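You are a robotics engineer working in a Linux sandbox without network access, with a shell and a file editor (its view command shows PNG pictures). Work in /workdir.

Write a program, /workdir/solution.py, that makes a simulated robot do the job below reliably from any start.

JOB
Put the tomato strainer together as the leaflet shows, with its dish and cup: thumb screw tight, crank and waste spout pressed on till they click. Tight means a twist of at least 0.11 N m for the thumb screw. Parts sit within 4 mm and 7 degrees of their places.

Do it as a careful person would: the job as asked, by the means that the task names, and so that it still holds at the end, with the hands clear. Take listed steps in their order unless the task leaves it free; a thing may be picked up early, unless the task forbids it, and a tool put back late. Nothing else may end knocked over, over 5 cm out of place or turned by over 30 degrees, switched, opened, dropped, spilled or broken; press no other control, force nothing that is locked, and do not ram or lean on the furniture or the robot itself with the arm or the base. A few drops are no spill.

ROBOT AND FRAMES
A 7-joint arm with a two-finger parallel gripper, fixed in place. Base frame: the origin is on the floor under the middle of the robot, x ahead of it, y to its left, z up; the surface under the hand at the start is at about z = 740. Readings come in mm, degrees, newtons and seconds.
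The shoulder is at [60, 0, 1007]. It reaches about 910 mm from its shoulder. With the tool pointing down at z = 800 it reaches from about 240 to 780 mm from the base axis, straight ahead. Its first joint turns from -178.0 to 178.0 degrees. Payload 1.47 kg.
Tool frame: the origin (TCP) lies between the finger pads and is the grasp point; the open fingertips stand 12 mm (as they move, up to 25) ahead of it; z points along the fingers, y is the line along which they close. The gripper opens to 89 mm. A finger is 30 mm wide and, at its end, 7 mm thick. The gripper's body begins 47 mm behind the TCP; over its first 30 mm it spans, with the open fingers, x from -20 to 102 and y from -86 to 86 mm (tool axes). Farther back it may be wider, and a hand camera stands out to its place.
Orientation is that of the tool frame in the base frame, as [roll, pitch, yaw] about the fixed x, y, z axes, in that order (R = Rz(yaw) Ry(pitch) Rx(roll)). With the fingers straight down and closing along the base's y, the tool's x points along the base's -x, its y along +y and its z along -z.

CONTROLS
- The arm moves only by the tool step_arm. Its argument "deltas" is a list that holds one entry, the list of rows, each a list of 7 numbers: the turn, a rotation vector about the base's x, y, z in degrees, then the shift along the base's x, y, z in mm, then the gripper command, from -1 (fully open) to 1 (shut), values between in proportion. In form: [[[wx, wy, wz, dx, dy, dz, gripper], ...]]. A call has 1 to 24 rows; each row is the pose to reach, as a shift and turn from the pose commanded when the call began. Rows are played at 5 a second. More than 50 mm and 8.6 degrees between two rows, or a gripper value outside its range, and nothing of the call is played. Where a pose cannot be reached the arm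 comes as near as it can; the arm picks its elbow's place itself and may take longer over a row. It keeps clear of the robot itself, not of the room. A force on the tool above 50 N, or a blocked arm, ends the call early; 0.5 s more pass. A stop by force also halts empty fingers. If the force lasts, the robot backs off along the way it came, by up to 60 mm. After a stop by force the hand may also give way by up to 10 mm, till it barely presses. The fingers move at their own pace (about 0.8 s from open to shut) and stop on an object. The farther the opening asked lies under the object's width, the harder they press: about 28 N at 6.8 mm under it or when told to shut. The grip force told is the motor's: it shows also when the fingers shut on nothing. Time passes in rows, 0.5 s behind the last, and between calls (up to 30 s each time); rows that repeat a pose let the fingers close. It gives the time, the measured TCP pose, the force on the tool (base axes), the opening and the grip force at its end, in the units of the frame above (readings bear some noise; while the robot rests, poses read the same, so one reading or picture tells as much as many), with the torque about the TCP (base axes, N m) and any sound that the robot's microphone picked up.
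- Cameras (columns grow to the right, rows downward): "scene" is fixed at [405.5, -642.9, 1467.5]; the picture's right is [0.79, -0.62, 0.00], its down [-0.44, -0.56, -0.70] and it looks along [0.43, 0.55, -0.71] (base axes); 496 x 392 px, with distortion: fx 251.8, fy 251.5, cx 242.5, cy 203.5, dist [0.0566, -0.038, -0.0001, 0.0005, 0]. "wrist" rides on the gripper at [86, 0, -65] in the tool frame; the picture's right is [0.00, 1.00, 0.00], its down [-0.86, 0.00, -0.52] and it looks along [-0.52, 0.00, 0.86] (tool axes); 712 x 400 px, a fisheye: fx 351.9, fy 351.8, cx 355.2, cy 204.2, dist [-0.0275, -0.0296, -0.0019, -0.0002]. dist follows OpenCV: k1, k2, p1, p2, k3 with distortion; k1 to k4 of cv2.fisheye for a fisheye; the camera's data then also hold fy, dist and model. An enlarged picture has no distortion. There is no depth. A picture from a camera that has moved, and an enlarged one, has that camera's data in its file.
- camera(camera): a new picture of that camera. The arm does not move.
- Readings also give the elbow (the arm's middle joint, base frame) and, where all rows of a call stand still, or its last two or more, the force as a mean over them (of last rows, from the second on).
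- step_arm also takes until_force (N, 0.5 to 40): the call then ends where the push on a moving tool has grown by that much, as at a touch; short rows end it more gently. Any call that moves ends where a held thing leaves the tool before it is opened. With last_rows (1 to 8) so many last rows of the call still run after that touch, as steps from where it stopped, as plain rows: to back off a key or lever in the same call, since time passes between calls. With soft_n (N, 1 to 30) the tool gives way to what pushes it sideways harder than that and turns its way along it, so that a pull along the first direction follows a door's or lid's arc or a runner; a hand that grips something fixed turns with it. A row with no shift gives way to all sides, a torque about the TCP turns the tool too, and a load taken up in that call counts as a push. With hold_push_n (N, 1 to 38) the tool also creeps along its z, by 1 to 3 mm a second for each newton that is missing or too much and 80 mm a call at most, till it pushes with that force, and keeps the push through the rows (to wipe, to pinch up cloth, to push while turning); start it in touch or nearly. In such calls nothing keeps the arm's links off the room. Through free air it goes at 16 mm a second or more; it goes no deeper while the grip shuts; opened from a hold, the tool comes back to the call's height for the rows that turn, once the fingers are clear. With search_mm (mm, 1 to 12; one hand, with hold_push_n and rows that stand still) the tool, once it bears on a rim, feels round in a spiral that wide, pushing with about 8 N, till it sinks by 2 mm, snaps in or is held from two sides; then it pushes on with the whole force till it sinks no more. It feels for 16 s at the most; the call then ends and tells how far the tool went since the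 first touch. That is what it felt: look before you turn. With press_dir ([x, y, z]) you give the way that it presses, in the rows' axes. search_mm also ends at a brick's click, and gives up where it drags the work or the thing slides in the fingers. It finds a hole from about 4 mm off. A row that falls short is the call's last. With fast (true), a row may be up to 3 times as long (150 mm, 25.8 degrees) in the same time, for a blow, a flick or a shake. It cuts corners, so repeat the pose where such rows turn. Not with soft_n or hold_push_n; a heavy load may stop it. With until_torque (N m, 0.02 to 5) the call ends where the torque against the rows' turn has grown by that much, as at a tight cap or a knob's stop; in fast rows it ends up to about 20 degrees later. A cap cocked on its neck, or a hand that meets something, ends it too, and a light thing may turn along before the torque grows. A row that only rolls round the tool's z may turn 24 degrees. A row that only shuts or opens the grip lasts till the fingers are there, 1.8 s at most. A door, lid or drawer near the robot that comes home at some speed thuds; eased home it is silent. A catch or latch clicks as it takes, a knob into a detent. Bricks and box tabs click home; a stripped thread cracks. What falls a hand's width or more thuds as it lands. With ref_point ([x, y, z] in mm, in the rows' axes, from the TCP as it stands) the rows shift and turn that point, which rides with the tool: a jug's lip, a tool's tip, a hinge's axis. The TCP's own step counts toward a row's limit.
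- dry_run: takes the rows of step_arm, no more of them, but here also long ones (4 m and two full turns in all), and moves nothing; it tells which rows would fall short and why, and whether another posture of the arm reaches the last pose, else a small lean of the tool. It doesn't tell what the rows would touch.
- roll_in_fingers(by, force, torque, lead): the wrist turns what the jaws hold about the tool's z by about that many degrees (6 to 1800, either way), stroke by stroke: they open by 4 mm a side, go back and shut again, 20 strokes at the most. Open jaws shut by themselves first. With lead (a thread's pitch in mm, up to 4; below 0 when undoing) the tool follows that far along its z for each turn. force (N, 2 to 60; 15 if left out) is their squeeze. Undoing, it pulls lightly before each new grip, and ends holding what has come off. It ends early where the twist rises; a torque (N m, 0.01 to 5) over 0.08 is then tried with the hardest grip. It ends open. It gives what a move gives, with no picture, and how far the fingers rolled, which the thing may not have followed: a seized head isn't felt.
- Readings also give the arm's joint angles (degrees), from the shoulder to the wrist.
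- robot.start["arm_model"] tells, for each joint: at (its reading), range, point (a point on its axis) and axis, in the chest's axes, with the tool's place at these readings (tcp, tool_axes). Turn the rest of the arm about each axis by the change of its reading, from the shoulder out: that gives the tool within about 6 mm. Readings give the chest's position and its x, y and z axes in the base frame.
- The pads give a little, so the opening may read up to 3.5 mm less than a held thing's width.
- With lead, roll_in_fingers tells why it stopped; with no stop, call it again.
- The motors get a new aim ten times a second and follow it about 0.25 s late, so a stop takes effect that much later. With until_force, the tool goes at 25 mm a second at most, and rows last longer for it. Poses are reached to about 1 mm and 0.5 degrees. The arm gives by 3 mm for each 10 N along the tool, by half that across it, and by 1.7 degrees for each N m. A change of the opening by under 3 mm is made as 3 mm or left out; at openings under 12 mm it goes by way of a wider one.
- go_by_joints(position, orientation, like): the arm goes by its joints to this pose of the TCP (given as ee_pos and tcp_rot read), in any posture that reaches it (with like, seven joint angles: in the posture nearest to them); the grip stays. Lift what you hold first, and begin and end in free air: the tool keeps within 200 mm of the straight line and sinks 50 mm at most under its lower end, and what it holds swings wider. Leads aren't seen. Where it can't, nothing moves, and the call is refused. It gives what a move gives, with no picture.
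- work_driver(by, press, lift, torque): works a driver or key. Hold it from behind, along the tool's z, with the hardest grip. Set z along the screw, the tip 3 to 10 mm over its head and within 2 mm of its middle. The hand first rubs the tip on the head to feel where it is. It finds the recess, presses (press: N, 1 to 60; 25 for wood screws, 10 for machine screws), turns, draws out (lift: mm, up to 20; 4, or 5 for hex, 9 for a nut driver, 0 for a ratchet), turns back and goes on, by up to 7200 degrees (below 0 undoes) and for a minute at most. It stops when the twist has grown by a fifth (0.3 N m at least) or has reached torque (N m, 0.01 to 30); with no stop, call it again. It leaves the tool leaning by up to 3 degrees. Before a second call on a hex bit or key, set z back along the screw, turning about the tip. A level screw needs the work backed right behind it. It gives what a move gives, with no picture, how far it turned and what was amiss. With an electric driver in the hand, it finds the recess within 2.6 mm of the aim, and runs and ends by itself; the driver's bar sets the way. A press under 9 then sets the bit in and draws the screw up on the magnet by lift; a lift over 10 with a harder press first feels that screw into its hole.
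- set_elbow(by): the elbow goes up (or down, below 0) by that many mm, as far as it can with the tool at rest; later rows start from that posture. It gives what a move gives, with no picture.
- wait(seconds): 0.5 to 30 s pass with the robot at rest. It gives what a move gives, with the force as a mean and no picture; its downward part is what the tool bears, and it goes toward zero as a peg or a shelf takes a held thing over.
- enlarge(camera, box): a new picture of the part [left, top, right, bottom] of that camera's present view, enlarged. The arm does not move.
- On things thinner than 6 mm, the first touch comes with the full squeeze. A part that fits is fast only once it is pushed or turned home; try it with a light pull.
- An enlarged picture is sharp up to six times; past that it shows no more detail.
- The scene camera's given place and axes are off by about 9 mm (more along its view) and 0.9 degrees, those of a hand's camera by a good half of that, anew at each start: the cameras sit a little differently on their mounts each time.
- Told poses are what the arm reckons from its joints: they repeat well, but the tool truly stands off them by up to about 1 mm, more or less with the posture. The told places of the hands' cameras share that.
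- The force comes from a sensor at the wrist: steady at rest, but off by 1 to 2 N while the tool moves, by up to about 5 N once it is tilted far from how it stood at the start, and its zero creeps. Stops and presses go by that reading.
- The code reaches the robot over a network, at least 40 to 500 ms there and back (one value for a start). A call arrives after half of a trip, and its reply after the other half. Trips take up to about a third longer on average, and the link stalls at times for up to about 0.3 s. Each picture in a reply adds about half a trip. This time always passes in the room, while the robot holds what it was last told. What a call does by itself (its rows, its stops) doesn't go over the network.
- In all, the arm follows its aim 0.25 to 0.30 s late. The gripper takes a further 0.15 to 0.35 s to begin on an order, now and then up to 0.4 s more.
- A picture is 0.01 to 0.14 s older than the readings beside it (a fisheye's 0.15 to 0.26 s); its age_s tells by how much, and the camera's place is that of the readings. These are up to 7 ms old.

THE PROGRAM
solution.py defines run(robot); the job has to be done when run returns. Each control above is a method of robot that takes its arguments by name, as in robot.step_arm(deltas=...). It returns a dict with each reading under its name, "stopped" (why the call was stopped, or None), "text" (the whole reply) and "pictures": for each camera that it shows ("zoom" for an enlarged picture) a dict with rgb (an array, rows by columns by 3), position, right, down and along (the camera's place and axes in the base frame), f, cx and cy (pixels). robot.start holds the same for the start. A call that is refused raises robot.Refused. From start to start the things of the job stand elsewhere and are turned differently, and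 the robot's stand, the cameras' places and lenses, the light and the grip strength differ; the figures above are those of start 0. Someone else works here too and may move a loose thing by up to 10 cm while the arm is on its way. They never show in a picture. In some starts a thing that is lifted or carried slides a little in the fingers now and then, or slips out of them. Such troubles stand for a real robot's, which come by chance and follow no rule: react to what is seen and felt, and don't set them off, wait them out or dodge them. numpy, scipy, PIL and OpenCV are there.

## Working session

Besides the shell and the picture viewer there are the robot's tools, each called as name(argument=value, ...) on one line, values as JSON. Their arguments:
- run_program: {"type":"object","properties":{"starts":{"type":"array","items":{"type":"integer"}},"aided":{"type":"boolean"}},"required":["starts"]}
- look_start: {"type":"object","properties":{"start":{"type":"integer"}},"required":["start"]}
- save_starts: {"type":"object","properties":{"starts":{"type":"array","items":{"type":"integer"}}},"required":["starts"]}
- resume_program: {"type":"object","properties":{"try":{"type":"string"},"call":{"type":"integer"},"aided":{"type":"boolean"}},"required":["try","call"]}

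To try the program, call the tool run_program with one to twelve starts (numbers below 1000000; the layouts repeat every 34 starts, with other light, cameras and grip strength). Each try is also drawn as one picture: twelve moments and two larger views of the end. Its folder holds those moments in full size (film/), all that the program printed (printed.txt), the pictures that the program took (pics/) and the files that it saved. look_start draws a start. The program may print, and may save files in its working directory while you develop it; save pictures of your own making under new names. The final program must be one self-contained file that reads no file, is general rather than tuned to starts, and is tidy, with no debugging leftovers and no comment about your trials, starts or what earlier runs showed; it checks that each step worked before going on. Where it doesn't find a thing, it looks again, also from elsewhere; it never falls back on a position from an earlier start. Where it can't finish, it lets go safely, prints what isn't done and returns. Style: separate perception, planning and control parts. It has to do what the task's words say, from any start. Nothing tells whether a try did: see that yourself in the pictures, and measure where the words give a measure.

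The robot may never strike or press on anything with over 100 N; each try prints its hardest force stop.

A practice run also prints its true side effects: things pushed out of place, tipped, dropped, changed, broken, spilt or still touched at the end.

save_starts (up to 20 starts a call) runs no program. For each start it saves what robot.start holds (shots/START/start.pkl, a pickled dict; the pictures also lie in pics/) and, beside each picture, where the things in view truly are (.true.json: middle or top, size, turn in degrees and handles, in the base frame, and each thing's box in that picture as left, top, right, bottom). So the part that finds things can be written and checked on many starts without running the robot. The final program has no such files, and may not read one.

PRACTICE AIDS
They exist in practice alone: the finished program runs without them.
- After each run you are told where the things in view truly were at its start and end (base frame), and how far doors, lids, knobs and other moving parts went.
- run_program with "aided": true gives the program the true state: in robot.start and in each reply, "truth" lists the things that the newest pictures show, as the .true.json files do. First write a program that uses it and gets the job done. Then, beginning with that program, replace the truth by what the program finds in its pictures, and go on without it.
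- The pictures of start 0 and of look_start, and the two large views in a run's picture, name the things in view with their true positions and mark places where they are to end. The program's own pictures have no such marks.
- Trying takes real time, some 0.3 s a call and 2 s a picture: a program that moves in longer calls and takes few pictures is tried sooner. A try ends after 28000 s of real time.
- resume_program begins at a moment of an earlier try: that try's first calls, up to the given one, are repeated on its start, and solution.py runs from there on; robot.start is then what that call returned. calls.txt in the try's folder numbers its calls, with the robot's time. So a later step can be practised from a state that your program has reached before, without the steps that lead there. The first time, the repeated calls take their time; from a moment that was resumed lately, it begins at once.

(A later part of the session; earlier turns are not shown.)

```bash
cd /workdir && ls && wc -l src/* && cat build.sh
```

```text
__pycache__
build.sh
pics
runs
shots
solution.py
src
src_bak25
src_bak26
src_old1
start0
tmp
   116 src/00_head.py
   215 src/10_shapes.py
    87 src/15_parts.py
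   137 src/17_arm.py
   117 src/18_steps.py
   190 src/20_view.py
   279 src/25_find.py
    61 src/30_paths.py
    91 src/32_room.py
   107 src/33_route.py
   210 src/35_plan.py
    87 src/40_arm.py
    56 src/45_eyes.py
   208 src/50_hand.py
   395 src/60_job.py
  2356 total
#!/bin/bash
# usage: build.sh [extra files appended]
cd /workdir; cat src/*.py "$@" > solution.py; python3 -m py_compile solution.py
```

```bash
cd /workdir && cat src/35_plan.py
```

```text
# =============================================================================
# Planning: where to look from, how to take a part and how to put it down
# =============================================================================

HOVER = 60.0


def cheapest(candidates, surcharge, least=0.0):
    """The best (cost, item) among (cost, item) pairs, given a surcharge that is slow to reckon and seldom under least."""
    best = np.inf, None
    for cost, item in sorted(candidates, key=itemgetter(0)):
        if cost + least >= best[0]:
            break
        best = min(best, (cost + surcharge(item), item), key=itemgetter(0))
    return best


def spun(T, direction, count):
    """T turned about its own z in equal steps, from where that direction of it points most nearly down."""
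    down = -T[2, :3]
    first = heading(down) - heading(direction) if count > 2 and min(norm(down[:2]), norm(direction[:2])) > 0.2 else 0
    return [T @ pose(axes=rot(Z * (first + step * 360 / count))) for step in range(count)]


def bother(tool, near=None):
    """A first guess at how unhandy a tool pose is; with near, also how far it is from that pose."""
    lean, facing = lean_and_facing(tool)
    cost = 0.15 * norm(lean) + 0.06 * abs(wrapped(facing - heading(tool[:3, 3]))) + (np.inf if norm(lean) > 95 else 0)
    if near is not None:
        cost += 0.6 * turn_between(tool, near) + 0.2 * norm((tool - near)[:2, 3])
    return cost


def comes_from_above(tool):
    return tool[2, 2] < -0.3 and abs(tool[2, 1]) < 0.6


def over_table(tool, opening):
    """How much more room than it needs the hand has over the table."""
    return apply(tool, hand_skin(round(opening)))[:, 2].min() - TABLE - 0.8


def ways_to_lay(name, grip, opening):
    """Costs and poses in which the hand, at that pose in a part's frame, can leave the part on or just over the table."""
    ways = []
    for rank, tilt in enumerate(TILTS[name]):
        T = spun(resting(name, tilt), grip[:3, 2], 4 if SHAPES[name].round and tilt % 180 else 1)[0]
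        lift = max(0.2 - over_table(T @ grip, opening), 0)
        if comes_from_above(T @ grip) and lift < 10:
            ways.append((110 * rank + 0.3 * angle_between((T @ grip)[:3, 2], -Z) + 12 * lift, shifted(T, Z * lift)))
    T = on_table(name, pose(axes=tool_axes(0)) @ inverse(grip))
    return ways or [(400, shifted(T, Z * max(0.2 - over_table(T @ grip, opening), 0)))]


def above(out):
    """From where a part is lined up with its seat to where it arrives: a level way in is begun from above."""
    return Z * 45 * (1 - abs(out[2]))


class Planner:
    """Chooses tool poses that the arm reaches at ease and that keep the hand clear."""
    REGRIP = 150.0

    def __init__(self, room):
        self.room = room
        self.seat_costs = {}
        self.failed_grasps = []
        self.layings = Counter()
        self.kept_free = []  # points that the hand has to get at, from the robot's side

    def trouble(self, tools, opening, ignore=(), least=1.0, bend=38.0):
        """What it costs to be at all these tool poses; infinite if one is out of reach or not clear.

        least: the gap that the hand has to keep; bend: how far the elbow has to stay bent.
        """
        strain, gap = 0.0, np.inf
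        for tool in tools:
            joints = best_posture(tool) if over_table(tool, opening) > 0 else None
            if joints is None or joints[3] < bend:
                return np.inf
            strain = max(strain, awkwardness(joints)[0])
            gap = min(gap, self.room.clearance(tool, opening, joints, ('table', *ignore), loaded=False))
            if gap < least:
                return np.inf
        return 0.6 * strain + 2 * max(7 - gap, 0)

    def vantage(self, mount, target, distance, facing=None, lean=31.0):
        """A tool pose whose camera looks at the target from about that far, facing and lean; or None."""
        facing = heading(target) if facing is None else facing
        wanted = tool_axes(facing, lean)
        others = [tool_axes(facing + turn, tip, towards)
                  for turn in (0, 25, -25, 50, -50, 90, -90, 135, -135)
                  for tip in (0, 15, 30, 45, 60, 75) for towards in (None, heading(target))]
        candidates = []
        for R, more in product([wanted] + others, (0, 50, 110)):
            ray = R @ mount[:3, :3] @ rot(X * 8)[:, 2]
            tool = pose(target - (distance + more) * ray - R @ mount[:3, 3], R)
            candidates.append((0.5 * turn_between(R, wanted) + 0.25 * more, tool))
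        return cheapest(candidates, lambda tool: 0.3 * self.trouble([tool], FULL_OPENING, least=Room.MARGIN + 5))[1]

    def seating(self, name, held, home, opening, near=None, **limits):
        """The cost and the tool pose that put a part, held so, at its home."""
        seat, grip = SEATS[name], inverse(held)
        out = self.room.places['stand'][:3, :3] @ seat.out
        tools = [T @ grip for T in spun(home, grip[:3, 2], 2 if name == 'dish' else 24)
                 if name != 'crank' or T[2, 0] < 0.6]  # a crank that points steeply up would stay up
        shifts = (0 * Z, Z * HOVER, out * seat.lead / 2, out * seat.lead + above(out))
        return cheapest([(bother(tool, near), tool) for tool in tools], lambda tool: self.trouble(
            [shifted(tool, shift) for shift in shifts], opening, (name,), **limits))

    def onward(self, name, grip, home):
        """What it costs to seat a part with this grip, with some room for a part that sits a little askew."""
        if grip not in self.seat_costs:
            self.seat_costs[grip] = (np.inf if grip.makeshift else
                                     self.seating(name, inverse(grip.tool), home, grip.release, least=2, bend=44)[0])
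        return self.seat_costs[grip]

    def straightening(self, home):
        """The tool pose with the open fingers on either side of the hanging crank's handle; or None."""
        out = heading(home[:3, 2])
        tools = [pose(apply(home, (68, 0, 58)), rot(bearing(out) * -roll) @ tool_axes(out + turn, tip, out))
                 @ pose(Z * (6 - fingertip(24)))
                 for turn, tip, roll in product((0, 180), (-30, -15, 0, 15), (0, 10, 20))]
        return cheapest([(bother(tool), tool) for tool in tools],
                        lambda tool: self.trouble([tool, shifted(tool, Z * 45), shifted(tool, Z * 90)], 60, ('crank',), 5))[1]

    def pressing(self, point, out):
        """The tool pose with the shut fingers hanging before a point that faces out; or None."""
        tools = [pose(point + out * 27, tool_axes(heading(out) + turn, tip, heading(point))) @ pose(Z * (7 - fingertip(0)))
                 for turn, tip in product((0, 90, -90), (0, 20))]
        return cheapest([(bother(tool), tool) for tool in tools], lambda tool: self.trouble(
            [tool, shifted(tool, Z * HOVER), shifted(tool, -out * 27)], 0, ('crank', 'auger'), 4))[1]

    def grasp(self, name, place, home, near=None, regrip=True):
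        """The cost and the (grip, tool pose) to take a part for its home, or else to lay it out anew."""
        is_cradled = self.room.is_over('rest', apply(place, SHAPES[name].centre), 5)
        ignore = ('rest',) if is_cradled else ()

        def surcharge(item):
            grip, tool = item
            if self.seat_costs.get(grip) == np.inf and not regrip:
                return np.inf
            cost = self.trouble([grip.drawn_back(tool, far) for far in (0, HOVER, 15, 35)], grip.opening, ignore, bend=36)
            cost += 40 * sum(is_near(tool, failed, 15, 18) for failed in self.failed_grasps)
            if cost == np.inf or self.onward(name, grip, home) < np.inf:
                return cost + self.seat_costs.get(grip, 0)
            ways = ways_to_lay(name, grip.tool, grip.opening) if regrip else []
            return cost + self.REGRIP * (1 + self.layings[name]) + min((way[0] for way in ways), default=np.inf)

        candidates = [(grip, T @ grip.tool) for grip in GRIPS[name]
                      for T in spun(place, grip.approach, {'dish': 2, 'crank': 1}.get(name, 24))]
        with self.room.supposing(name, place):
            return cheapest([(grip.cost + bother(tool, near) + 90 * abs(tool[2, 1]), (grip, tool))
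                             for grip, tool in candidates
                             if comes_from_above(tool) and not (is_cradled and abs(tool[2, 1]) > 0.3)], surcharge)

    def hindrance(self, name, home, loose):
        """The nearest of some loose parts without which a part could be gripped; or None."""
        room = self.room
        for far, other in sorted((norm(room.centre(other) - room.centre(name)), other) for other in loose):
            with room.supposing(other, None):
                if far < 300 and self.grasp(name, room.places[name], home)[1]:
                    return other
        return None

    def room_at(self, name, points, enough):
        """How much room a part at these points leaves to other things, to the work and to the table's edge."""
        room = self.room
        lanes = [np.linalg.norm((points - point * share)[:, :2], axis=1).min() - 110
                 for point in self.kept_free for share in (0.7, 0.85, 1)]
        return min(room.gap(points, ('table', name), enough), room.from_work_space(points) + 10,
                   min(room.from_table_edge(point) for point in points) - 50, *lanes)

    def free_spots(self, name, radius, near):
        """Costs and points of the table with room for a part's radius and for the hand; a few, well apart."""
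        spots, picked = [], []
        for x, y in product(range(0, 900, 25), range(-800, 900, 25)):
            spot, far, wanted = np.array([x, y, TABLE + 8]), np.hypot(x, y), radius + 60
            if 380 < far < 830 and self.room.from_table_edge(spot) > 0:
                free = self.room_at(name, np.array([spot, spot + Z * 60]), wanted)
                if free > radius + 18:
                    spots.append((0.04 * abs(far - 560) + 0.15 * max(far - 720, 0) + 0.1 * norm(spot - near)
                                  + 0.7 * (wanted - free), spot))
        for cost, spot in sorted(spots, key=itemgetter(0)):
            if len(picked) < 6 and all(norm(spot - other) > 90 for _, other in picked):
                picked.append((cost, spot))
        return picked

    def laying(self, name, held, near, home, opening):
        """The tool pose that lays a part, held so, on the table where it is handy; or None."""
        grip, shape, candidates = inverse(held), SHAPES[name], []
        self.layings[name] += 1
        for unhandy, way in ways_to_lay(name, grip, opening):
            centre = apply(way, shape.centre)
            radius = np.linalg.norm((apply(way, shape.points) - centre)[:, :2], axis=1).max()
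            for (cost, spot), yaw in product(self.free_spots(name, min(radius, 60), near), range(0, 360, 30)):
                T = shifted(turned(way, Z * yaw, centre), (spot - centre) * (1, 1, 0))
                candidates.append((cost + unhandy + 3 * bother(T @ grip), T))
        easiest = min(2 * self.REGRIP, *(other.cost + self.onward(name, other, home) for other in GRIPS[name]))

        def surcharge(T):
            if self.room_at(name, apply(T, part_skin(name)), 15) < 15:
                return np.inf
            cost = self.trouble([shifted(T @ grip, Z * lift) for lift in (0, HOVER)], opening, (name,))
            return cost if cost == np.inf else cost + min(self.grasp(name, T, home, regrip=False)[0], 2 * self.REGRIP)

        T = cheapest(candidates, surcharge, least=easiest + 40)[1]
        return None if T is None else T @ grip
```

```bash
cd /workdir && cat src/00_head.py src/15_parts.py src/18_steps.py
```

```text
"""Puts the tomato strainer together as its leaflet shows.

Order of work: dish, cup, auger, screen, thumb screw, bushing, crank, spout,
hopper, plunger.  Lengths are in mm, angles in degrees, poses are 4x4 matrices
in the robot's base frame.

Parts of this file: geometry, models, perception, planning, control, the job.
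"""
from collections import Counter
from contextlib import contextmanager, suppress
from functools import lru_cache
from itertools import product
from operator import itemgetter

import cv2
import numpy as np
from scipy.ndimage import gaussian_filter1d
from scipy.sparse.csgraph import dijkstra
from scipy.spatial.transform import Rotation


# =============================================================================
# Geometry
# =============================================================================

X, Y, Z = np.eye(3)


def unit(v):
    v = np.asarray(v, float)
    return v / np.maximum(np.linalg.norm(v, axis=-1, keepdims=True), 1e-12)


def norm(v):
    return float(np.linalg.norm(v))


def rot(vector):
    """Rotation matrix of a rotation vector in degrees."""
    return Rotation.from_rotvec(np.array(vector, float), degrees=True).as_matrix()


def rotvec(matrix):
    return Rotation.from_matrix(matrix).as_rotvec(degrees=True)


def roll_pitch_yaw(matrix):
    yaw = heading(matrix[:, 0])
    pitch = float(np.degrees(np.arctan2(-matrix[2, 0], np.hypot(*matrix[:2, 0]))))
    return [heading((rot(Y * -pitch) @ rot(Z * -yaw) @ matrix)[1:, 1]), pitch, yaw]


def pose(position=(0, 0, 0), axes=None):
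    T = np.eye(4)
    T[:3, 3] = position
    if axes is not None:
        T[:3, :3] = axes
    return T


def inverse(T):
    return pose(-T[:3, :3].T @ T[:3, 3], T[:3, :3].T)


def apply(T, points):
    return np.asarray(points, float) @ T[:3, :3].T + T[:3, 3]


def shifted(T, shift):
    return pose(T[:3, 3] + shift, T[:3, :3])


def turned(T, vector, about):
    """T turned by a rotation vector about the given point."""
    R = rot(vector)
    return pose(np.asarray(about) - R @ about, R) @ T


def axes_from(z, x):
    """Axes with the given z, and with x as near as can be to the given one."""
    z = unit(z)
    y = unit(np.cross(z, x))
    return np.column_stack([np.cross(y, z), y, z])


def bearing(degrees):
    """Level unit vector with that heading."""
    return rot(Z * degrees)[:, 0]


def heading(v):
    return float(np.degrees(np.arctan2(v[1], v[0])))


def angle_between(a, b):
    return float(np.degrees(np.arccos(np.clip(unit(a) @ unit(b), -1, 1))))


def shortest_turn(a, b):
    """Rotation vector that takes direction a to direction b."""
    return unit(np.cross(a, b)) * angle_between(a, b)


def turn_between(A, B):
    """The angle between two poses' axes."""
    return float(np.degrees(np.arccos(np.clip((np.trace(A[:3, :3].T @ B[:3, :3]) - 1) / 2, -1, 1))))


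def is_near(A, B, distance, angle):
    return norm((A - B)[:3, 3]) <= distance and turn_between(A, B) <= angle


def wrapped(degrees):
    return (degrees + 180) % 360 - 180


def rod(colour, *outline, **more):
    """Solid lathe from its outer (r, z) points, by rising z."""
    return Lathe(colour, [*outline, (0, outline[-1][1]), (0, outline[0][1])], **more)


# The stand's frame lies on the table under the throat; its x points to the spout.
AXIS_HEIGHT = 104.8
BARREL = pose((0, 0, AXIS_HEIGHT), axes_from(X, -Z))
BOARD_TOP, THROAT_TOP, BOSS_TOP = 12.0, 154.8, 144.8
REAR_X, BOSS_X, MOUTH_X = -40.0, 63.0, 75.0

STAND = Shape(
    Block('wood', (-59.8, -69.9, 0), (257.8, 69.9, BOARD_TOP), corner=2),
    Lathe('pale', [(26.9, -37.5), (26.9, 46), (31.4, 50), (31.4, MOUTH_X), (27.1, MOUTH_X), (25.4, 72.5), (25.4, 50),
                   (21.9, 50), (19.9, 47.6), (19.9, -30), (10.3, -30), (10.3, -38), (11.8, REAR_X), (22.8, REAR_X)], BARREL),
    Lathe('pale', [(24, 114), (24, THROAT_TOP), (20.4, THROAT_TOP), (18.4, 152.5), (18.4, 114)], smooth=(0, 4)),
    Lathe('pale', [(8, 132), (8, BOSS_TOP), (4.6, BOSS_TOP), (3.1, 143.1), (3.1, 132)], pose((BOSS_X, 0, 0)), smooth=(0, 4)),
    rod('pale', (40, BOARD_TOP), (40, 18.8)),
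    Block('pale', (-18, -13, 15), (18, 13, 82), corner=3),
    *(rod('pale', (4.4, BOARD_TOP), (4.4, 13.5), place=pose((x, y, 0)), smooth=(0,))
      for x in (-48, 246) for y in (-58, 58)))

SHAPES = {
    'stand': STAND,
    'leaflet': Shape(*(Block('pale', (x, -1, 0), (x + 105, 1, 282), pose((0, 96.5 * side, 0), rot(X * 20 * side)))
                       for x in (-210, -105, 0, 105) for side in (-1, 1))),
    'rest': Shape(*(Block('wood', (x, -32, 0), (x + 111, 32, 10)) for x in np.arange(5) * 111 - 277.5)),
    'dish': Shape(Block('pale', (-44.9, -53.9, 0), (44.9, 53.9, 42), corner=10.5, wall=3.8)),
    'cup': Shape(Lathe('yellow', [(25, 0), (28, 52), (24.9, 52), (22, 3), (0, 3), (0, 0)], smooth=(3,))),
    'auger': Shape(rod('pale', (3, 0), (4.9, 2), (4.9, 42)),
                   rod('pale', (19, 42), (19, 45.6), (11, 45.6), (11, 147), (4.1, 226.8), smooth=(2, 3)),
                   Coil('pale', [(50.9, 19), (62.8, 19), (74.7, 19), (86.6, 19), (98.5, 19), (110.5, 19),
                                  (121.9, 18.1), (130, 16.4), (138, 16.4), (146, 16.4), (154.1, 15.5),
                                  (162.1, 14.6), (170.2, 13.6), (178.2, 12.7), (186.3, 11.7), (194.3, 10.8),
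                                  (202.3, 9.8), (210.3, 8.9), (218.4, 8)], 2.95)),
    'screen': Shape(Lathe('pale', [(22.9, 0), (24.9, 2), (24.9, 9), (22.8, 9), (22.8, 17), (24.9, 17), (24.9, 29),
                                   (21.6, 29), (13, 96), (13, 108), (11.4, 110), (9, 110), (17.6, 0)])),
    'screw': Shape(rod('pale', (2, 0), (2.8, 1), (2.8, 19.7), smooth=(1,)),
                   rod('black', (4.9, 19.7), (4.9, 24), (12.2, 24), (12.2, 36.5), (10.7, 38))),
    'bushing': Shape(Lathe('blue', [(8.3, 0), (9.8, 1.8), (9.8, 9), (16, 9), (16, 21), (5.4, 21), (5.4, 2), (7, 0)])),
    'crank': Shape(Lathe('pale', [(11, 0), (11, 25), (0, 25), (0, 18), (5.4, 18), (5.4, 1.8), (7.3, 0)], smooth=(3, 4)),
                   Block('pale', (8.5, -7, 18.35), (73.6, 7, 25)),
                   rod('orange', (7.8, 25), (11, 32), (11, 66), (6.9, 72), place=pose((68, 0, 0)), smooth=(1, 2))),
    'spout': Shape(Lathe('orange', [(18, 0), (18, 50), (14.3, 50), (9, 12), (13.4, 12), (13.4, 2.2), (15.1, 0)])),
    'hopper': Shape(Lathe('pale', [(18, 0), (18, 15), (24, 15), (24, 26.6), (58.4, 68.7), (58.4, 88), (53.7, 88),
                                    (53.7, 69), (20.3, 29), (14.6, 26), (14.6, 0)], smooth=(7, 8, 9)), exact_to=0.75),
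    'plunger': Shape(rod('orange', (13.5, 0), (13.5, 29), (19.5, 29), (19.5, 34.2), (11, 40.2), (11, 111.5),
                         (15.9, 119), (15.9, 123.5), (10.8, 128.5), smooth=(1, 4, 5))),
    'block': Shape(Block('wood', (-56, -30, 0), (56, 30, 24)),
                   Lathe('wood', [(3.6, 23), (3.6, 24), (3.5, 24), (3.5, 23)], pose((-37, 0, 0)), smooth=(0, 1, 3)),
                   Lathe('wood', [(14.4, 23), (14.4, 24), (14.3, 24), (14.3, 23)], pose((31, 0, 0)), smooth=(0, 1, 3))),
}


# The colour by which each thing is first picked out, and the middle of that patch.
MARKS = {'stand': ('wood', (115, 0, 12)), 'leaflet': ('pale', (0, 0, 90)), 'rest': ('wood', (0, 0, 10)),
         'block': ('wood', (0, 0, 15)), 'dish': ('pale', (0, 0, 21)), 'cup': ('yellow', (0, 0, 26)),
         'auger': ('pale', (0, 0, 115)), 'screen': ('pale', (0, 0, 45)), 'screw': ('black', (0, 0, 30)),
         'bushing': ('blue', (0, 0, 12)), 'crank': ('orange', (68, 0, 48)), 'spout': ('orange', (0, 0, 25)),
         'hopper': ('pale', (0, 0, 65)), 'plunger': ('orange', (0, 0, 62))}

TABLE, CRADLE = 740.0, 786.0


def on_table(name, T):
    """T lifted or lowered till the thing touches the table."""
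    return shifted(T, Z * (TABLE - apply(T, SHAPES[name].points)[:, 2].min()))


def resting(name, tilt):
    """A thing on the table, its z tilted from upright about its x."""
    return on_table(name, pose(axes=rot(X * tilt)))


# How things may lie on a level surface (tilts from upright); the first way is the handiest.
TILTS = {'dish': (0, 180), 'cup': (0, 86.7, 180), 'auger': (90, 95.8), 'screen': (98.6, 90, 0),
         'screw': (90, 180), 'bushing': (90, 180, 0), 'crank': (-90, 90), 'spout': (90, 0, 180),
         'hopper': (0, 59.5, 180), 'plunger': (0, 92.3, 180)}
CRADLED = ('auger', 'screen', 'bushing', 'spout')


def attitudes(name):
    """All ways that a thing may lie, the one in which it is laid out first."""
    cradled = [pose(Z * CRADLE, rot(X * 90))] if name in CRADLED else []
    return cradled + [resting(name, tilt) for tilt in TILTS.get(name, (0,))]


# =============================================================================
# Models: how the parts are held, and where they go
# =============================================================================

class Grip:
    """The tool's pose in a part's frame, with the fingers closed on a point of it.

    The fingers close along one direction and reach past the point along another (approach); pitch
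    swings the hand about the first, and the point then lies to the leading corner of the pads, by
    aside at the most.  squeeze is the opening asked for when holding, and slack how much wider than
    the part the fingers come.  A makeshift grip serves only to lay the part out anew.  The hand comes
    and goes upright, or if aslant, along its fingers.
    """
    HALF_PAD = 15.0

    def __init__(self, point, closing, approach, width, reach, pitch, cost, slack,
                 squeeze=0, aside=15, makeshift=False, aslant=False):
        self.approach, self.width, self.squeeze, self.makeshift, self.aslant = approach, width, squeeze, makeshift, aslant
        self.opening, self.release = width + slack, width + min(slack, 14)
        self.cost = cost + 0.25 * abs(pitch) + 5 * (20 - slack)
        z = rot(closing * pitch) @ approach
        x = np.cross(closing, z)
        aside = np.clip(self.HALF_PAD - 0.7 * reach, 0, aside) * min(abs(pitch) / 30, 1)
        depth = (reach - (self.HALF_PAD - aside) * abs(x @ approach)) / (z @ approach)
        self.tool = pose(point + z * (depth - fingertip(width)) - x * aside * np.sign(x @ approach), axes_from(z, x))

    def drawn_back(self, tool, far):
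        return shifted(tool, far * (-tool[:3, 2] if self.aslant else Z))


def grips(point, closing, approach, width, reach, pitches, costs=(0, 0), **more):
    """Grips for some pitches, with the camera on the one side and on the other."""
    return [Grip(np.array(point, float), side * closing, approach, width, reach, side * pitch, cost, slack, **more)
            for slack in (20, 9) for pitch in pitches for side, cost in zip((1, -1), costs)]


def across(station, width, reach, pitches, costs=(0, 0), **more):
    """Grips across a round part.  A pitch swings the hand to its +z; the first cost is for the camera there."""
    return grips((0, 0, station), Y, -X, width, reach, [-pitch for pitch in pitches], costs, **more)


def from_end(station, end, width, reach, pitches, cost=0, **more):
    """Grips across a round part from its +z or -z end."""
    return grips((0, 0, station), Y, -end * Z, width, reach, pitches, (cost, cost), **more)


def last_resort(width, *points, turns=(90,)):
    """Shallow grips from many sides, round axes along z through the points, for a part that has fallen into a corner."""
    return [grip for point, turn in product(points, turns) for approach in (bearing(turn + 90), Z, -Z)
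            for grip in grips(point, bearing(turn), approach, width, 4.5, (0, 20, -20, 40, -40), (60, 60),
                              squeeze=width - 5, makeshift=True, aslant=True)]


GRIPS = {
    'dish': (grips((0, 52, 32), Y, -Z, 3.8, 14, (0, 20, -20, 40, -40))
             + grips((43, 0, 32), X, -Z, 3.8, 14, (0, 20, -20, 40, -40), (5, 5))),
    'cup': (from_end(47, 1, 55, 18, (0, 20, 40, 55)) + across(30, 53, 14, (0, 30, -30, -50), (40, 40))
            + from_end(10, -1, 51, 10, (30, 50), 40)),
    'auger': (across(170, 30, 12, (0, 20, 35), (0, 60)) + across(170, 30, 12, (-25, 50), (50, 70))
              + across(95, 37, 12, (0, 30, -30), makeshift=True) + across(25, 10, 6, (0, -30), (60, 60), makeshift=True)),
    'screen': (across(62, 38, 10, (0, 20, 35), (0, 60)) + across(80, 34, 10, (0, 45, 60, -30), (50, 70))
               + across(15, 49.5, 10, (0, -30, -50), makeshift=True) + last_resort(26, Z * 102)),
    'screw': (across(31, 24.5, 10, (45, 30, 22, 15), (70, 0)) + across(31, 24.5, 10, (0, -12, -22, -32, -45, -60), (20, 0))
              + grips((0, 0, 19), Z, -X, 38, 10, (0, 22, -22, 30, -30, 40, -40), makeshift=True)
              + across(3, 5.6, 6, (0, -20, -35), (30, 30), makeshift=True)
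              + from_end(28, -1, 24.5, 8, (55, 62), aside=7, makeshift=True) + last_resort(24.5, Z * 31)),
    'bushing': (across(27.5, 31, 4.5, (0,), (0, 60), squeeze=28.5)
                + from_end(16, 1, 31, 5.5, (60, 45, 30), 30, squeeze=28.5)
                + across(15, 31, 9, (0, 30, -30, -45, -60), squeeze=27, makeshift=True)
                + from_end(12, -1, 31, 7.5, (0, 30, 45, 55, 62), squeeze=27, aside=7, makeshift=True)
                + from_end(17, 1, 31, 12, (0, 30, 45), squeeze=27, makeshift=True) + last_resort(32, Z * 15)),
    'crank': [grip for side in (1, -1)
              for grip in grips((35, 0, 21.6), side * Z, side * -Y, 6.7, 6.5, (0, 12, -12, 25, -25, 40, -40), (0, 25))
              + grips((68, 0, 48), X, side * -Y, 22, 7, (0, 30, -30), makeshift=True)
              + grips((0, 0, 1), X, side * -Y, 22, 7, (0,), (30, 30), makeshift=True)] + last_resort(22, (68, 0, 58), Z * 8, turns=range(0, 360, 30)),
    'spout': across(27, 36, 8, (0,), (0, 30)) + across(30, 36, 12, (25, 45, 60, -25, -45, -60), (10, 30)) + last_resort(36, Z * 8, Z * 42),
    'hopper': (grips((56, 0, 80), X, -Z, 5, 10, (0, 20, -20, 35, -35, 50, -50))
               + from_end(8, -1, 36, 6, (0, 56, 62, 68), aside=5, makeshift=True)),
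    'plunger': (from_end(120, 1, 31.5, 12, (0, 20, 35, 50)) + across(120, 31.5, 11, (30, 0, -30), (20, 20))
                + across(70, 22, 8, (0, 30, -30, 50, -50), makeshift=True) + last_resort(27, Z * 8) + last_resort(31.5, Z * 121)),
}


class Seat:
    """A part's place in the stand's frame, and the way there.

    out: the direction from which it comes; legs: (distance from its place, mm a row), the first
    being where it is still free; push: the force (N) at which it is taken to have met something;
    borne: where along its z the seat bears it.
    """

    def __init__(self, home, out, legs, push, borne=15.0, snaps=False):
        self.home, self.out, self.legs, self.push, self.snaps = home, out, legs, push, snaps
        self.lead, self.borne = legs[0][0], Z * borne


def on_axis(x, direction):
    return pose((x, 0, AXIS_HEIGHT), axes_from(direction, -Z))


# In the leaflet's order.
SEATS = {
    'dish': Seat(pose((124, 0, 14)), Z, ((45, 0), (10, 4), (-3, 1.5)), 4),
    'cup': Seat(pose((212, 0, 14)), Z, ((50, 0), (12, 4), (-3, 1.5)), 4),
    'auger': Seat(on_axis(-72, X), X, ((160, 0), (90, 5), (70, 2), (8, 5), (-4, 1.2)), 12, borne=110),
    'screen': Seat(on_axis(50, X), X, ((118, 0), (32, 5), (15, 1.2), (-5, 1.2)), 12),
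    'screw': Seat(pose((BOSS_X, 0, BOSS_TOP - 10)), Z, ((45, 0), (15, 4), (-2, 0.8)), 8),
    'bushing': Seat(on_axis(-31, -X), -X, ((48, 0), (32, 1.5), (12, 3), (-3, 1)), 9),
    'crank': Seat(on_axis(-53, -X), -X, ((27, 0), (13, 1.5), (5, 2), (-4, 1)), 9, snaps=True),
    'spout': Seat(on_axis(149, X), X, ((22, 0), (-4, 1.2)), 12, snaps=True),
    'hopper': Seat(pose((0, 0, THROAT_TOP - 15)), Z, ((45, 0), (20, 4), (-3, 1.2)), 6),
    'plunger': Seat(pose((0, 0, THROAT_TOP - 17)), Z, ((115, 0), (34, 5), (20, 1.5), (7, 3), (-3, 1.2)), 5, borne=40),
}
SCREW_TRAVEL, SCREW_PITCH, SCREW_TWIST = 6.0, 1.0, 0.2
SCREEN_DROOP, SCREEN_TURN = 2.5, 12.0
```

```bash
cd /workdir && cat src/60_job.py
```

```text
# =============================================================================
# Control: handling the parts
# =============================================================================

class Fitter:
    """Takes parts up and fits them."""
    # Sideways shifts (mm) for the tries at a seat.
    NUDGES = ((0, 0), (0, 0), (1.3, 0), (-1.3, 0), (0, 1.3), (0, -1.3))

    def __init__(self, robot):
        self.arm, self.room = Arm(robot), Room()
        self.scout = Scout(self.arm, self.room)
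        self.planner = self.scout.planner
        self.grip = None
        self.clicked = set()

    def home(self, name, stand=None):
        """Where a part belongs.  The spout follows the screen, which hangs a little in the barrel."""
        places = self.room.places
        home = places['stand'] @ SEATS[name].home
        if name == 'spout':
            home = places['screen'] @ pose(Z * apply(inverse(places['screen']), home[:3, 3])[2])
        return home if stand is None else stand @ inverse(places['stand']) @ home

    def way_out(self, name):
        return self.room.places['stand'][:3, :3] @ SEATS[name].out

    def offsets(self, name, T):
        """How far a pose stands out of the part's seat, how far to its side, and its tilt from it."""
        home, out = self.home(name), self.way_out(name)
        shift = apply(T, SEATS[name].borne) - apply(home, SEATS[name].borne)
        tilt = angle_between(T[:3, 2], home[:3, 2])
        if name == 'dish':
            tilt = max(tilt, min(angle_between(T[:3, 0], side * home[:3, 0]) for side in (1, -1)))
        return shift @ out, norm(shift - (shift @ out) * out), tilt

    def is_on_its_way(self, name, T):
        """Whether a part at T is in its seat's mouth, so that it can only move along the way in."""
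        out, aside, tilt = self.offsets(name, T)
        return abs(SEATS[name].out[2]) < 0.5 and out < SEATS[name].lead - 8 and aside < 8 and tilt < 12

    def find(self, name, last):
        """Looks for a lost part.  One that was last on its way in may have stayed there, or gone home."""
        out, aside, _ = self.offsets(name, last)
        self.scout.search(name, last, [last, self.home(name)] if aside < 15 and out < SEATS[name].lead + 5 else [])

    def take(self, name):
        """Grips a part, and lifts it unless it is in its seat's mouth."""
        arm, room = self.arm, self.room
        self.planner.seat_costs.clear()
        tool = None
        for _ in range(4):
            previous = tool
            _, plan = self.planner.grasp(name, room.places[name], self.home(name), near=previous)
            if plan is None:
                loose = [other for other in room.places if other in SEATS and other != name and not self.is_home(other)]
                other = self.planner.hindrance(name, self.home(name), loose)
                raise Hemmed(name, other) if other else Missing(f'there is no way to grip the {name}', room.places[name])
            grip, tool = plan
            if previous is not None and is_near(tool, previous, 20, 20):
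                break
            arm.opening = grip.opening
            self.scout.go(grip.drawn_back(tool, HOVER))
            self.scout.inspect(name)
        arm.opening, close = grip.opening, grip.drawn_back(tool, 8)
        arm.settle(grip.drawn_back(tool, HOVER - 15))
        arm.follow(path_through([arm.tool, close], 5) + path_through([close, tool], 2), until_force=4)
        if is_near(arm.tool, tool, 3.5, 5):
            arm.grip(grip.squeeze)
        if not arm.is_holding or abs(arm.gap - grip.width) > 6:
            arm.grip(grip.opening)
            arm.move(grip.drawn_back(arm.tool, HOVER), stride=20)
            self.planner.failed_grasps.append(tool)
            raise Missing(f'the fingers missed the {name}', room.places[name])
        place = room.places.pop(name)
        room.load = name, shifted(inverse(arm.tool) @ place, -Y * (inverse(arm.tool) @ tool)[1, 3])
        self.grip = grip
        self.clicked.discard(name)
        if not self.is_on_its_way(name, place):
            arm.move(grip.drawn_back(arm.tool, 30 if arm.tool[2, 3] < CRADLE or name not in CRADLED else 45), stride=12)

    def let_go(self):
        """Opens the fingers and takes them away upwards."""
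        name, held = self.room.load
        self.room.places[name], self.room.load = self.arm.tool @ held, None
        self.arm.grip(self.grip.release)
        self.arm.shift(Z * HOVER, stride=15)

    def lay_aside(self):
        """Puts the held part on the table, so that it can be gripped in a better way."""
        name, held = self.room.load
        tool = self.planner.laying(name, held, self.arm.tool[:3, 3], self.home(name), self.grip.opening)
        self.scout.go(None if tool is None else shifted(tool, Z * 40))
        self.arm.move(shifted(tool, Z * 12), stride=4, until_force=3)
        self.arm.move(shifted(tool, -Z * 6), stride=1.2, until_force=2.5)
        self.scout.check_load()
        self.let_go()
        self.room.places[name] = on_table(name, self.room.places[name])

    def seating(self, name, stand=None, near=None):
        return self.planner.seating(name, self.room.load[1], self.home(name, stand), self.grip.release, near,
                                    least=0.3, bend=34)[1]

    def insert(self, name):
        """Brings the held part to its seat and pushes it home.  Returns whether it got there."""
        arm, scout, seat, out = self.arm, self.scout, SEATS[name], self.way_out(name)
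        quality = scout.inspect_load()
        if self.is_on_its_way(name, arm.tool @ self.room.load[1]):
            if self.push_on(name):
                return True
            arm.shift(out * (seat.lead - self.offsets(name, arm.tool @ self.room.load[1])[0]), stride=4, until_force=20)
            arm.shift(above(out))
        tool = self.seating(name)
        if tool is None or not quality or self.grip.makeshift:
            return False
        scout.go(shifted(tool, out * seat.lead + above(out)))
        stand = scout.stand_from_here(apply(self.home(name), seat.borne))
        across_way = axes_from(out, stand[:3, 1])[:, :2]
        for nudge in self.NUDGES:
            for _ in range(3):
                tool = self.seating(name, stand, near=tool)
                if tool is not None:
                    arm.settle(shifted(tool, out * seat.lead))
                    held = self.room.load[1]
                    quality = scout.inspect_load()
                if tool is None or not quality:
                    arm.shift(above(out))
                    return False
                if is_near(held, self.room.load[1], 3, 3):
                    break
            tool = shifted(tool @ held @ inverse(self.room.load[1]), across_way @ nudge)
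            if self.push_home(name, tool, seat.lead):
                return True
            arm.move(shifted(tool, out * seat.lead), stride=5)
            scout.check_load()
        arm.shift(above(out))
        return False

    def push_on(self, name, turn=0.0):
        """Pushes a held part that is on its way in home from where it is, turned about that way."""
        tool = self.seating(name, near=self.arm.tool)
        if tool is None or turn_between(tool, self.arm.tool) > 20:
            return False
        lead = max(self.offsets(name, self.arm.tool @ self.room.load[1])[0], 2)
        return self.push_home(name, turned(tool, self.way_out(name) * turn, self.home(name)[:3, 3]), lead)

    def push_home(self, name, tool, lead):
        """Goes the last lead mm to the tool pose, gently.  Returns whether the part is home, with its click."""
        arm, seat, out = self.arm, SEATS[name], self.way_out(name)
        rows = path_through([arm.tool, shifted(tool, out * lead)], 2, 2)
        for end, stride in seat.legs[1:]:
            if end < lead:
                rows += path_through([rows[-1], shifted(tool, out * end)], stride)
        arm.heard = ''
        try:
            arm.follow(rows, until_force=seat.push)
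            self.scout.check_load()
            if (arm.tool - tool)[:3, 3] @ out > (6 if seat.snaps else 2.2):
                return False
            for _ in range(4):
                if seat.snaps and not arm.heard_click and arm.force @ out < 22:
                    arm.shift(-out * 3, stride=1, until_force=12)
            return arm.heard_click or not seat.snaps
        finally:
            if arm.heard_click:
                self.clicked.add(name)

    def is_home(self, name):
        """Whether a part is in its seat.  One that has clicked on hangs from what it sits on, and may sag."""
        out, aside, tilt = self.offsets(name, self.room.places[name])
        return np.hypot(max(out, 0) if name == 'screw' else out, aside) < (6 if SEATS[name].snaps else 3) and tilt < 6

    def look_at_seat(self, name, lean):
        """A picture of a part at the stand, taken from the robot's side."""
        distance = 150 + 1.3 * SHAPES[name].radius
        self.scout.face(self.room.centre(name), distance, heading(self.room.places['stand'][:3, 1]), lean)
        return self.scout.picture_of(name)

    def measure(self, name, views):
        """Notes the place of a part at the stand."""
        quality, T = sight_seated(name, self.room.places[name], views)
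        if quality > Scout.AGREED:
            self.room.places[name] = T
        return quality > Scout.AGREED

    def is_seated(self, name):
        """Looks at a part from here, if in doubt also from other sides, and tells whether it is in its seat."""
        views = [self.scout.picture_of(name)] if self.scout.sees(name) else []
        seen = False
        for lean in (65, 20, None):
            seen = bool(views) and self.measure(name, views)
            if seen and self.is_home(name):
                return True
            if lean:
                views.append(self.look_at_seat(name, lean))
        if not seen:
            raise Missing(f'the {name} has not stayed in its place', self.room.places[name])
        return False

    def droop(self):
        return self.offsets('screen', self.room.places['screen'])[2]

    def measure_screen(self):
        self.measure('screen', [self.look_at_seat('screen', lean) for lean in (75, 20)])

    def set_screen(self, name):
        """Puts the screen in, and turns it till it hardly droops: only then does the thumb screw meet its groove."""
        if not self.place(name):
            return False
        if self.droop() > SCREEN_DROOP - 0.1:
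            self.measure_screen()
        for _ in range(5):
            if self.droop() < SCREEN_DROOP:
                break
            self.take(name)
            self.scout.inspect_load()
            self.push_on(name, SCREEN_TURN)
            self.let_go()
            self.measure_screen()
        return self.is_home(name)

    def tighten_screw(self, name):
        """Screws in the thumb screw that stands in its boss.  Returns whether it is tight."""
        if not self.place(name):
            return False
        arm, scout, home = self.arm, self.scout, self.home('screw')
        start = self.room.places['screw'][2, 3]
        tool = pose((*home[:2, 3], start + 27 + fingertip(24.5)), tool_axes(heading(home[:3, 3])))
        arm.opening = 40
        scout.go(shifted(tool, Z * 40))
        tool = shifted(tool, (self.home('screw', scout.stand_from_here(home[:3, 3])) - home)[:3, 3] * (1, 1, 0))
        arm.settle(shifted(tool, Z * 25))
        arm.move(tool, stride=3, until_force=4)
        stopped = 'the fingers do not get round it'
        if is_near(arm.tool, tool, 3, 3):
            for degrees in (1440, 1080, 720):
                stopped = arm.roll(degrees, SCREW_TWIST, SCREW_PITCH)
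                if stopped:
                    break
        arm.grip(40)
        arm.shift(Z * HOVER)
        self.room.places['screw'] = shifted(home, -Z * SCREW_TRAVEL)
        if not self.measure('screw', [self.look_at_seat('screw', lean) for lean in (90, 50)]):
            raise Missing('the thumb screw is not in its boss', home)
        return 'twist' in (stopped or '') and self.offsets('screw', self.room.places['screw'])[0] < 1.7 - SCREW_TRAVEL

    def hang_crank(self, name):
        """Sets the crank hanging straight down, by closing the fingers loosely round its handle."""
        arm, home = self.arm, self.home(name)
        if angle_between(self.room.places[name][:3, 0], home[:3, 0]) < 2:
            return True
        tool = self.planner.straightening(home)
        if tool is not None:
            arm.opening = 60
            self.scout.go(shifted(tool, Z * 90))
            arm.move(tool, stride=5, until_force=4)
            if is_near(arm.tool, tool, 4, 4):
                arm.grip(24)
                arm.grip(50)
            arm.shift(Z * 90)
        self.measure(name, [self.look_at_seat(name, 40)])
        return angle_between(self.room.places[name][:3, 0], home[:3, 0]) < 6

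    def level_spout(self, name):
        """The screen droops again when the spout is pressed on.  A light push on the crank's hub raises both."""
        arm, out = self.arm, self.way_out('crank')
        tool = self.planner.pressing(apply(self.home('crank'), Z * 25), out)
        arm.opening = 0
        self.scout.go(None if tool is None else shifted(tool, Z * HOVER))
        arm.move(tool, stride=6, until_force=4)
        if is_near(arm.tool, tool, 4, 4):
            arm.shift(-out * 27, stride=1, until_force=4)
            arm.move(tool, stride=4)
        arm.shift(Z * HOVER)
        self.measure(name, [self.look_at_seat(name, lean) for lean in (75, 20)])
        return norm(self.room.centre(name) - apply(self.room.places['stand'] @ SEATS[name].home, SHAPES[name].centre)) < 3.4

    def place(self, name):
        """Gets a part into its seat from wherever it is.  Returns whether it is there."""
        if not self.room.load:
            if self.is_home(name) and (name in self.clicked or not SEATS[name].snaps):
                return True
            if name == 'spout':
                self.measure_screen()
            self.take(name)
        if not self.insert(name):
            self.lay_aside()
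            return False
        self.let_go()
        if name == 'crank':
            self.arm.rest(10)
            self.room.places[name] = pose(self.room.places[name][:3, 3], self.home(name)[:3, :3])
        return self.is_seated(name)

    def fit(self, name):
        return {'screen': self.set_screen, 'screw': self.tighten_screw}.get(name, self.place)(name)

    def keep(self, name):
        """Sees to it that a part which was in its seat still is."""
        return (not self.room.load and self.is_home(name) and self.is_seated(name)) or self.fit(name)

    def clear_away(self, name):
        """Moves a part out of the way of the work.  Returns whether it is."""
        if not self.room.load:
            self.take(name)
        self.scout.inspect_load()
        self.lay_aside()
        self.scout.inspect(name)
        return not self.room.is_in_the_way(name)


# =============================================================================
# The job
# =============================================================================

class Job:
    # What has to be in its place for a part to go on.
    BEARERS = {'bushing': ('screen',), 'crank': ('screen', 'bushing'), 'spout': ('screen',), 'plunger': ('hopper',)}

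    def __init__(self, robot):
        self.fitter = Fitter(robot)
        self.arm, self.room, self.scout = self.fitter.arm, self.fitter.room, self.fitter.scout
        self.done = []
        self.has_slipped = False

    def persist(self, action, name, tries=8):
        """Does something with a part, trying again after mishaps.  Returns whether it is done."""
        fitter, last, vain_searches = self.fitter, self.room.places['stand'], 0
        for _ in range(tries):
            try:
                if name not in self.room.places and not self.room.load:
                    fitter.find(name, last)
                if action(name):
                    return True
                if action == fitter.fit:
                    self.look_again_at(self.BEARERS.get(name, ()))
            except (Mishap, self.arm.robot.Refused) as mishap:
                print(f'Trouble with the {name}: {mishap}.')
                self.has_slipped |= isinstance(mishap, Slipped)
                vain_searches += isinstance(mishap, Lost)
                if isinstance(mishap, Missing):
                    self.room.places.pop(name, None)
                    last = mishap.last
                if isinstance(mishap, Hemmed) and action != fitter.clear_away:
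                    fitter.planner.kept_free.append(self.room.centre(name))
                    self.persist(fitter.clear_away, mishap.other)
            if vain_searches > 1 or (self.room.load and self.room.load[0] != name):
                break
        return False

    def look_again_at(self, names):
        for name in names:
            if name in self.done and not self.room.load and not self.persist(self.fitter.keep, name):
                self.done.remove(name)

    def work(self):
        """Goes through the leaflet's steps, till one fails that the next depend on."""
        fitter = self.fitter
        finishing = {'crank': fitter.hang_crank, 'spout': fitter.level_spout}
        self.scout.survey()
        for name in SEATS:
            for other in ('plunger', 'hopper') if name in ('bushing', 'crank') else ():
                if self.room.is_in_the_way(other) and not self.room.load:
                    self.persist(fitter.clear_away, other)
            if self.room.load or not self.persist(fitter.fit, name):
                return
            if name not in finishing or self.persist(finishing[name], name, tries=3):
                self.done.append(name)
                print(f'The {name} is in its place.')
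            if self.has_slipped:
                self.has_slipped = False
                self.look_again_at(other for other in ('dish', 'cup') if other != name)

    def empty_hand(self):
        if self.room.load:
            self.fitter.lay_aside()

    def withdraw(self):
        """Takes the hand clear; what it still holds is first set down right under it."""
        if self.room.load:
            self.arm.shift(-Z * (self.arm.tool[2, 3] - TABLE), stride=4, until_force=3)
            self.fitter.let_go()
        self.arm.opening = FULL_OPENING
        self.scout.overlook((480, 0), 420)


def run(robot):
    job = Job(robot)
    for part in (job.work, job.empty_hand, job.withdraw):
        try:
            part()
        except Exception as error:  # whatever has gone wrong, the hand is still to be emptied and taken clear
            print(f'Stopped: {error}.')
    left = [name for name in SEATS if name not in job.done]
    print('Not done: ' + ', '.join(left) + '.' if left else 'The strainer is put together.')
```

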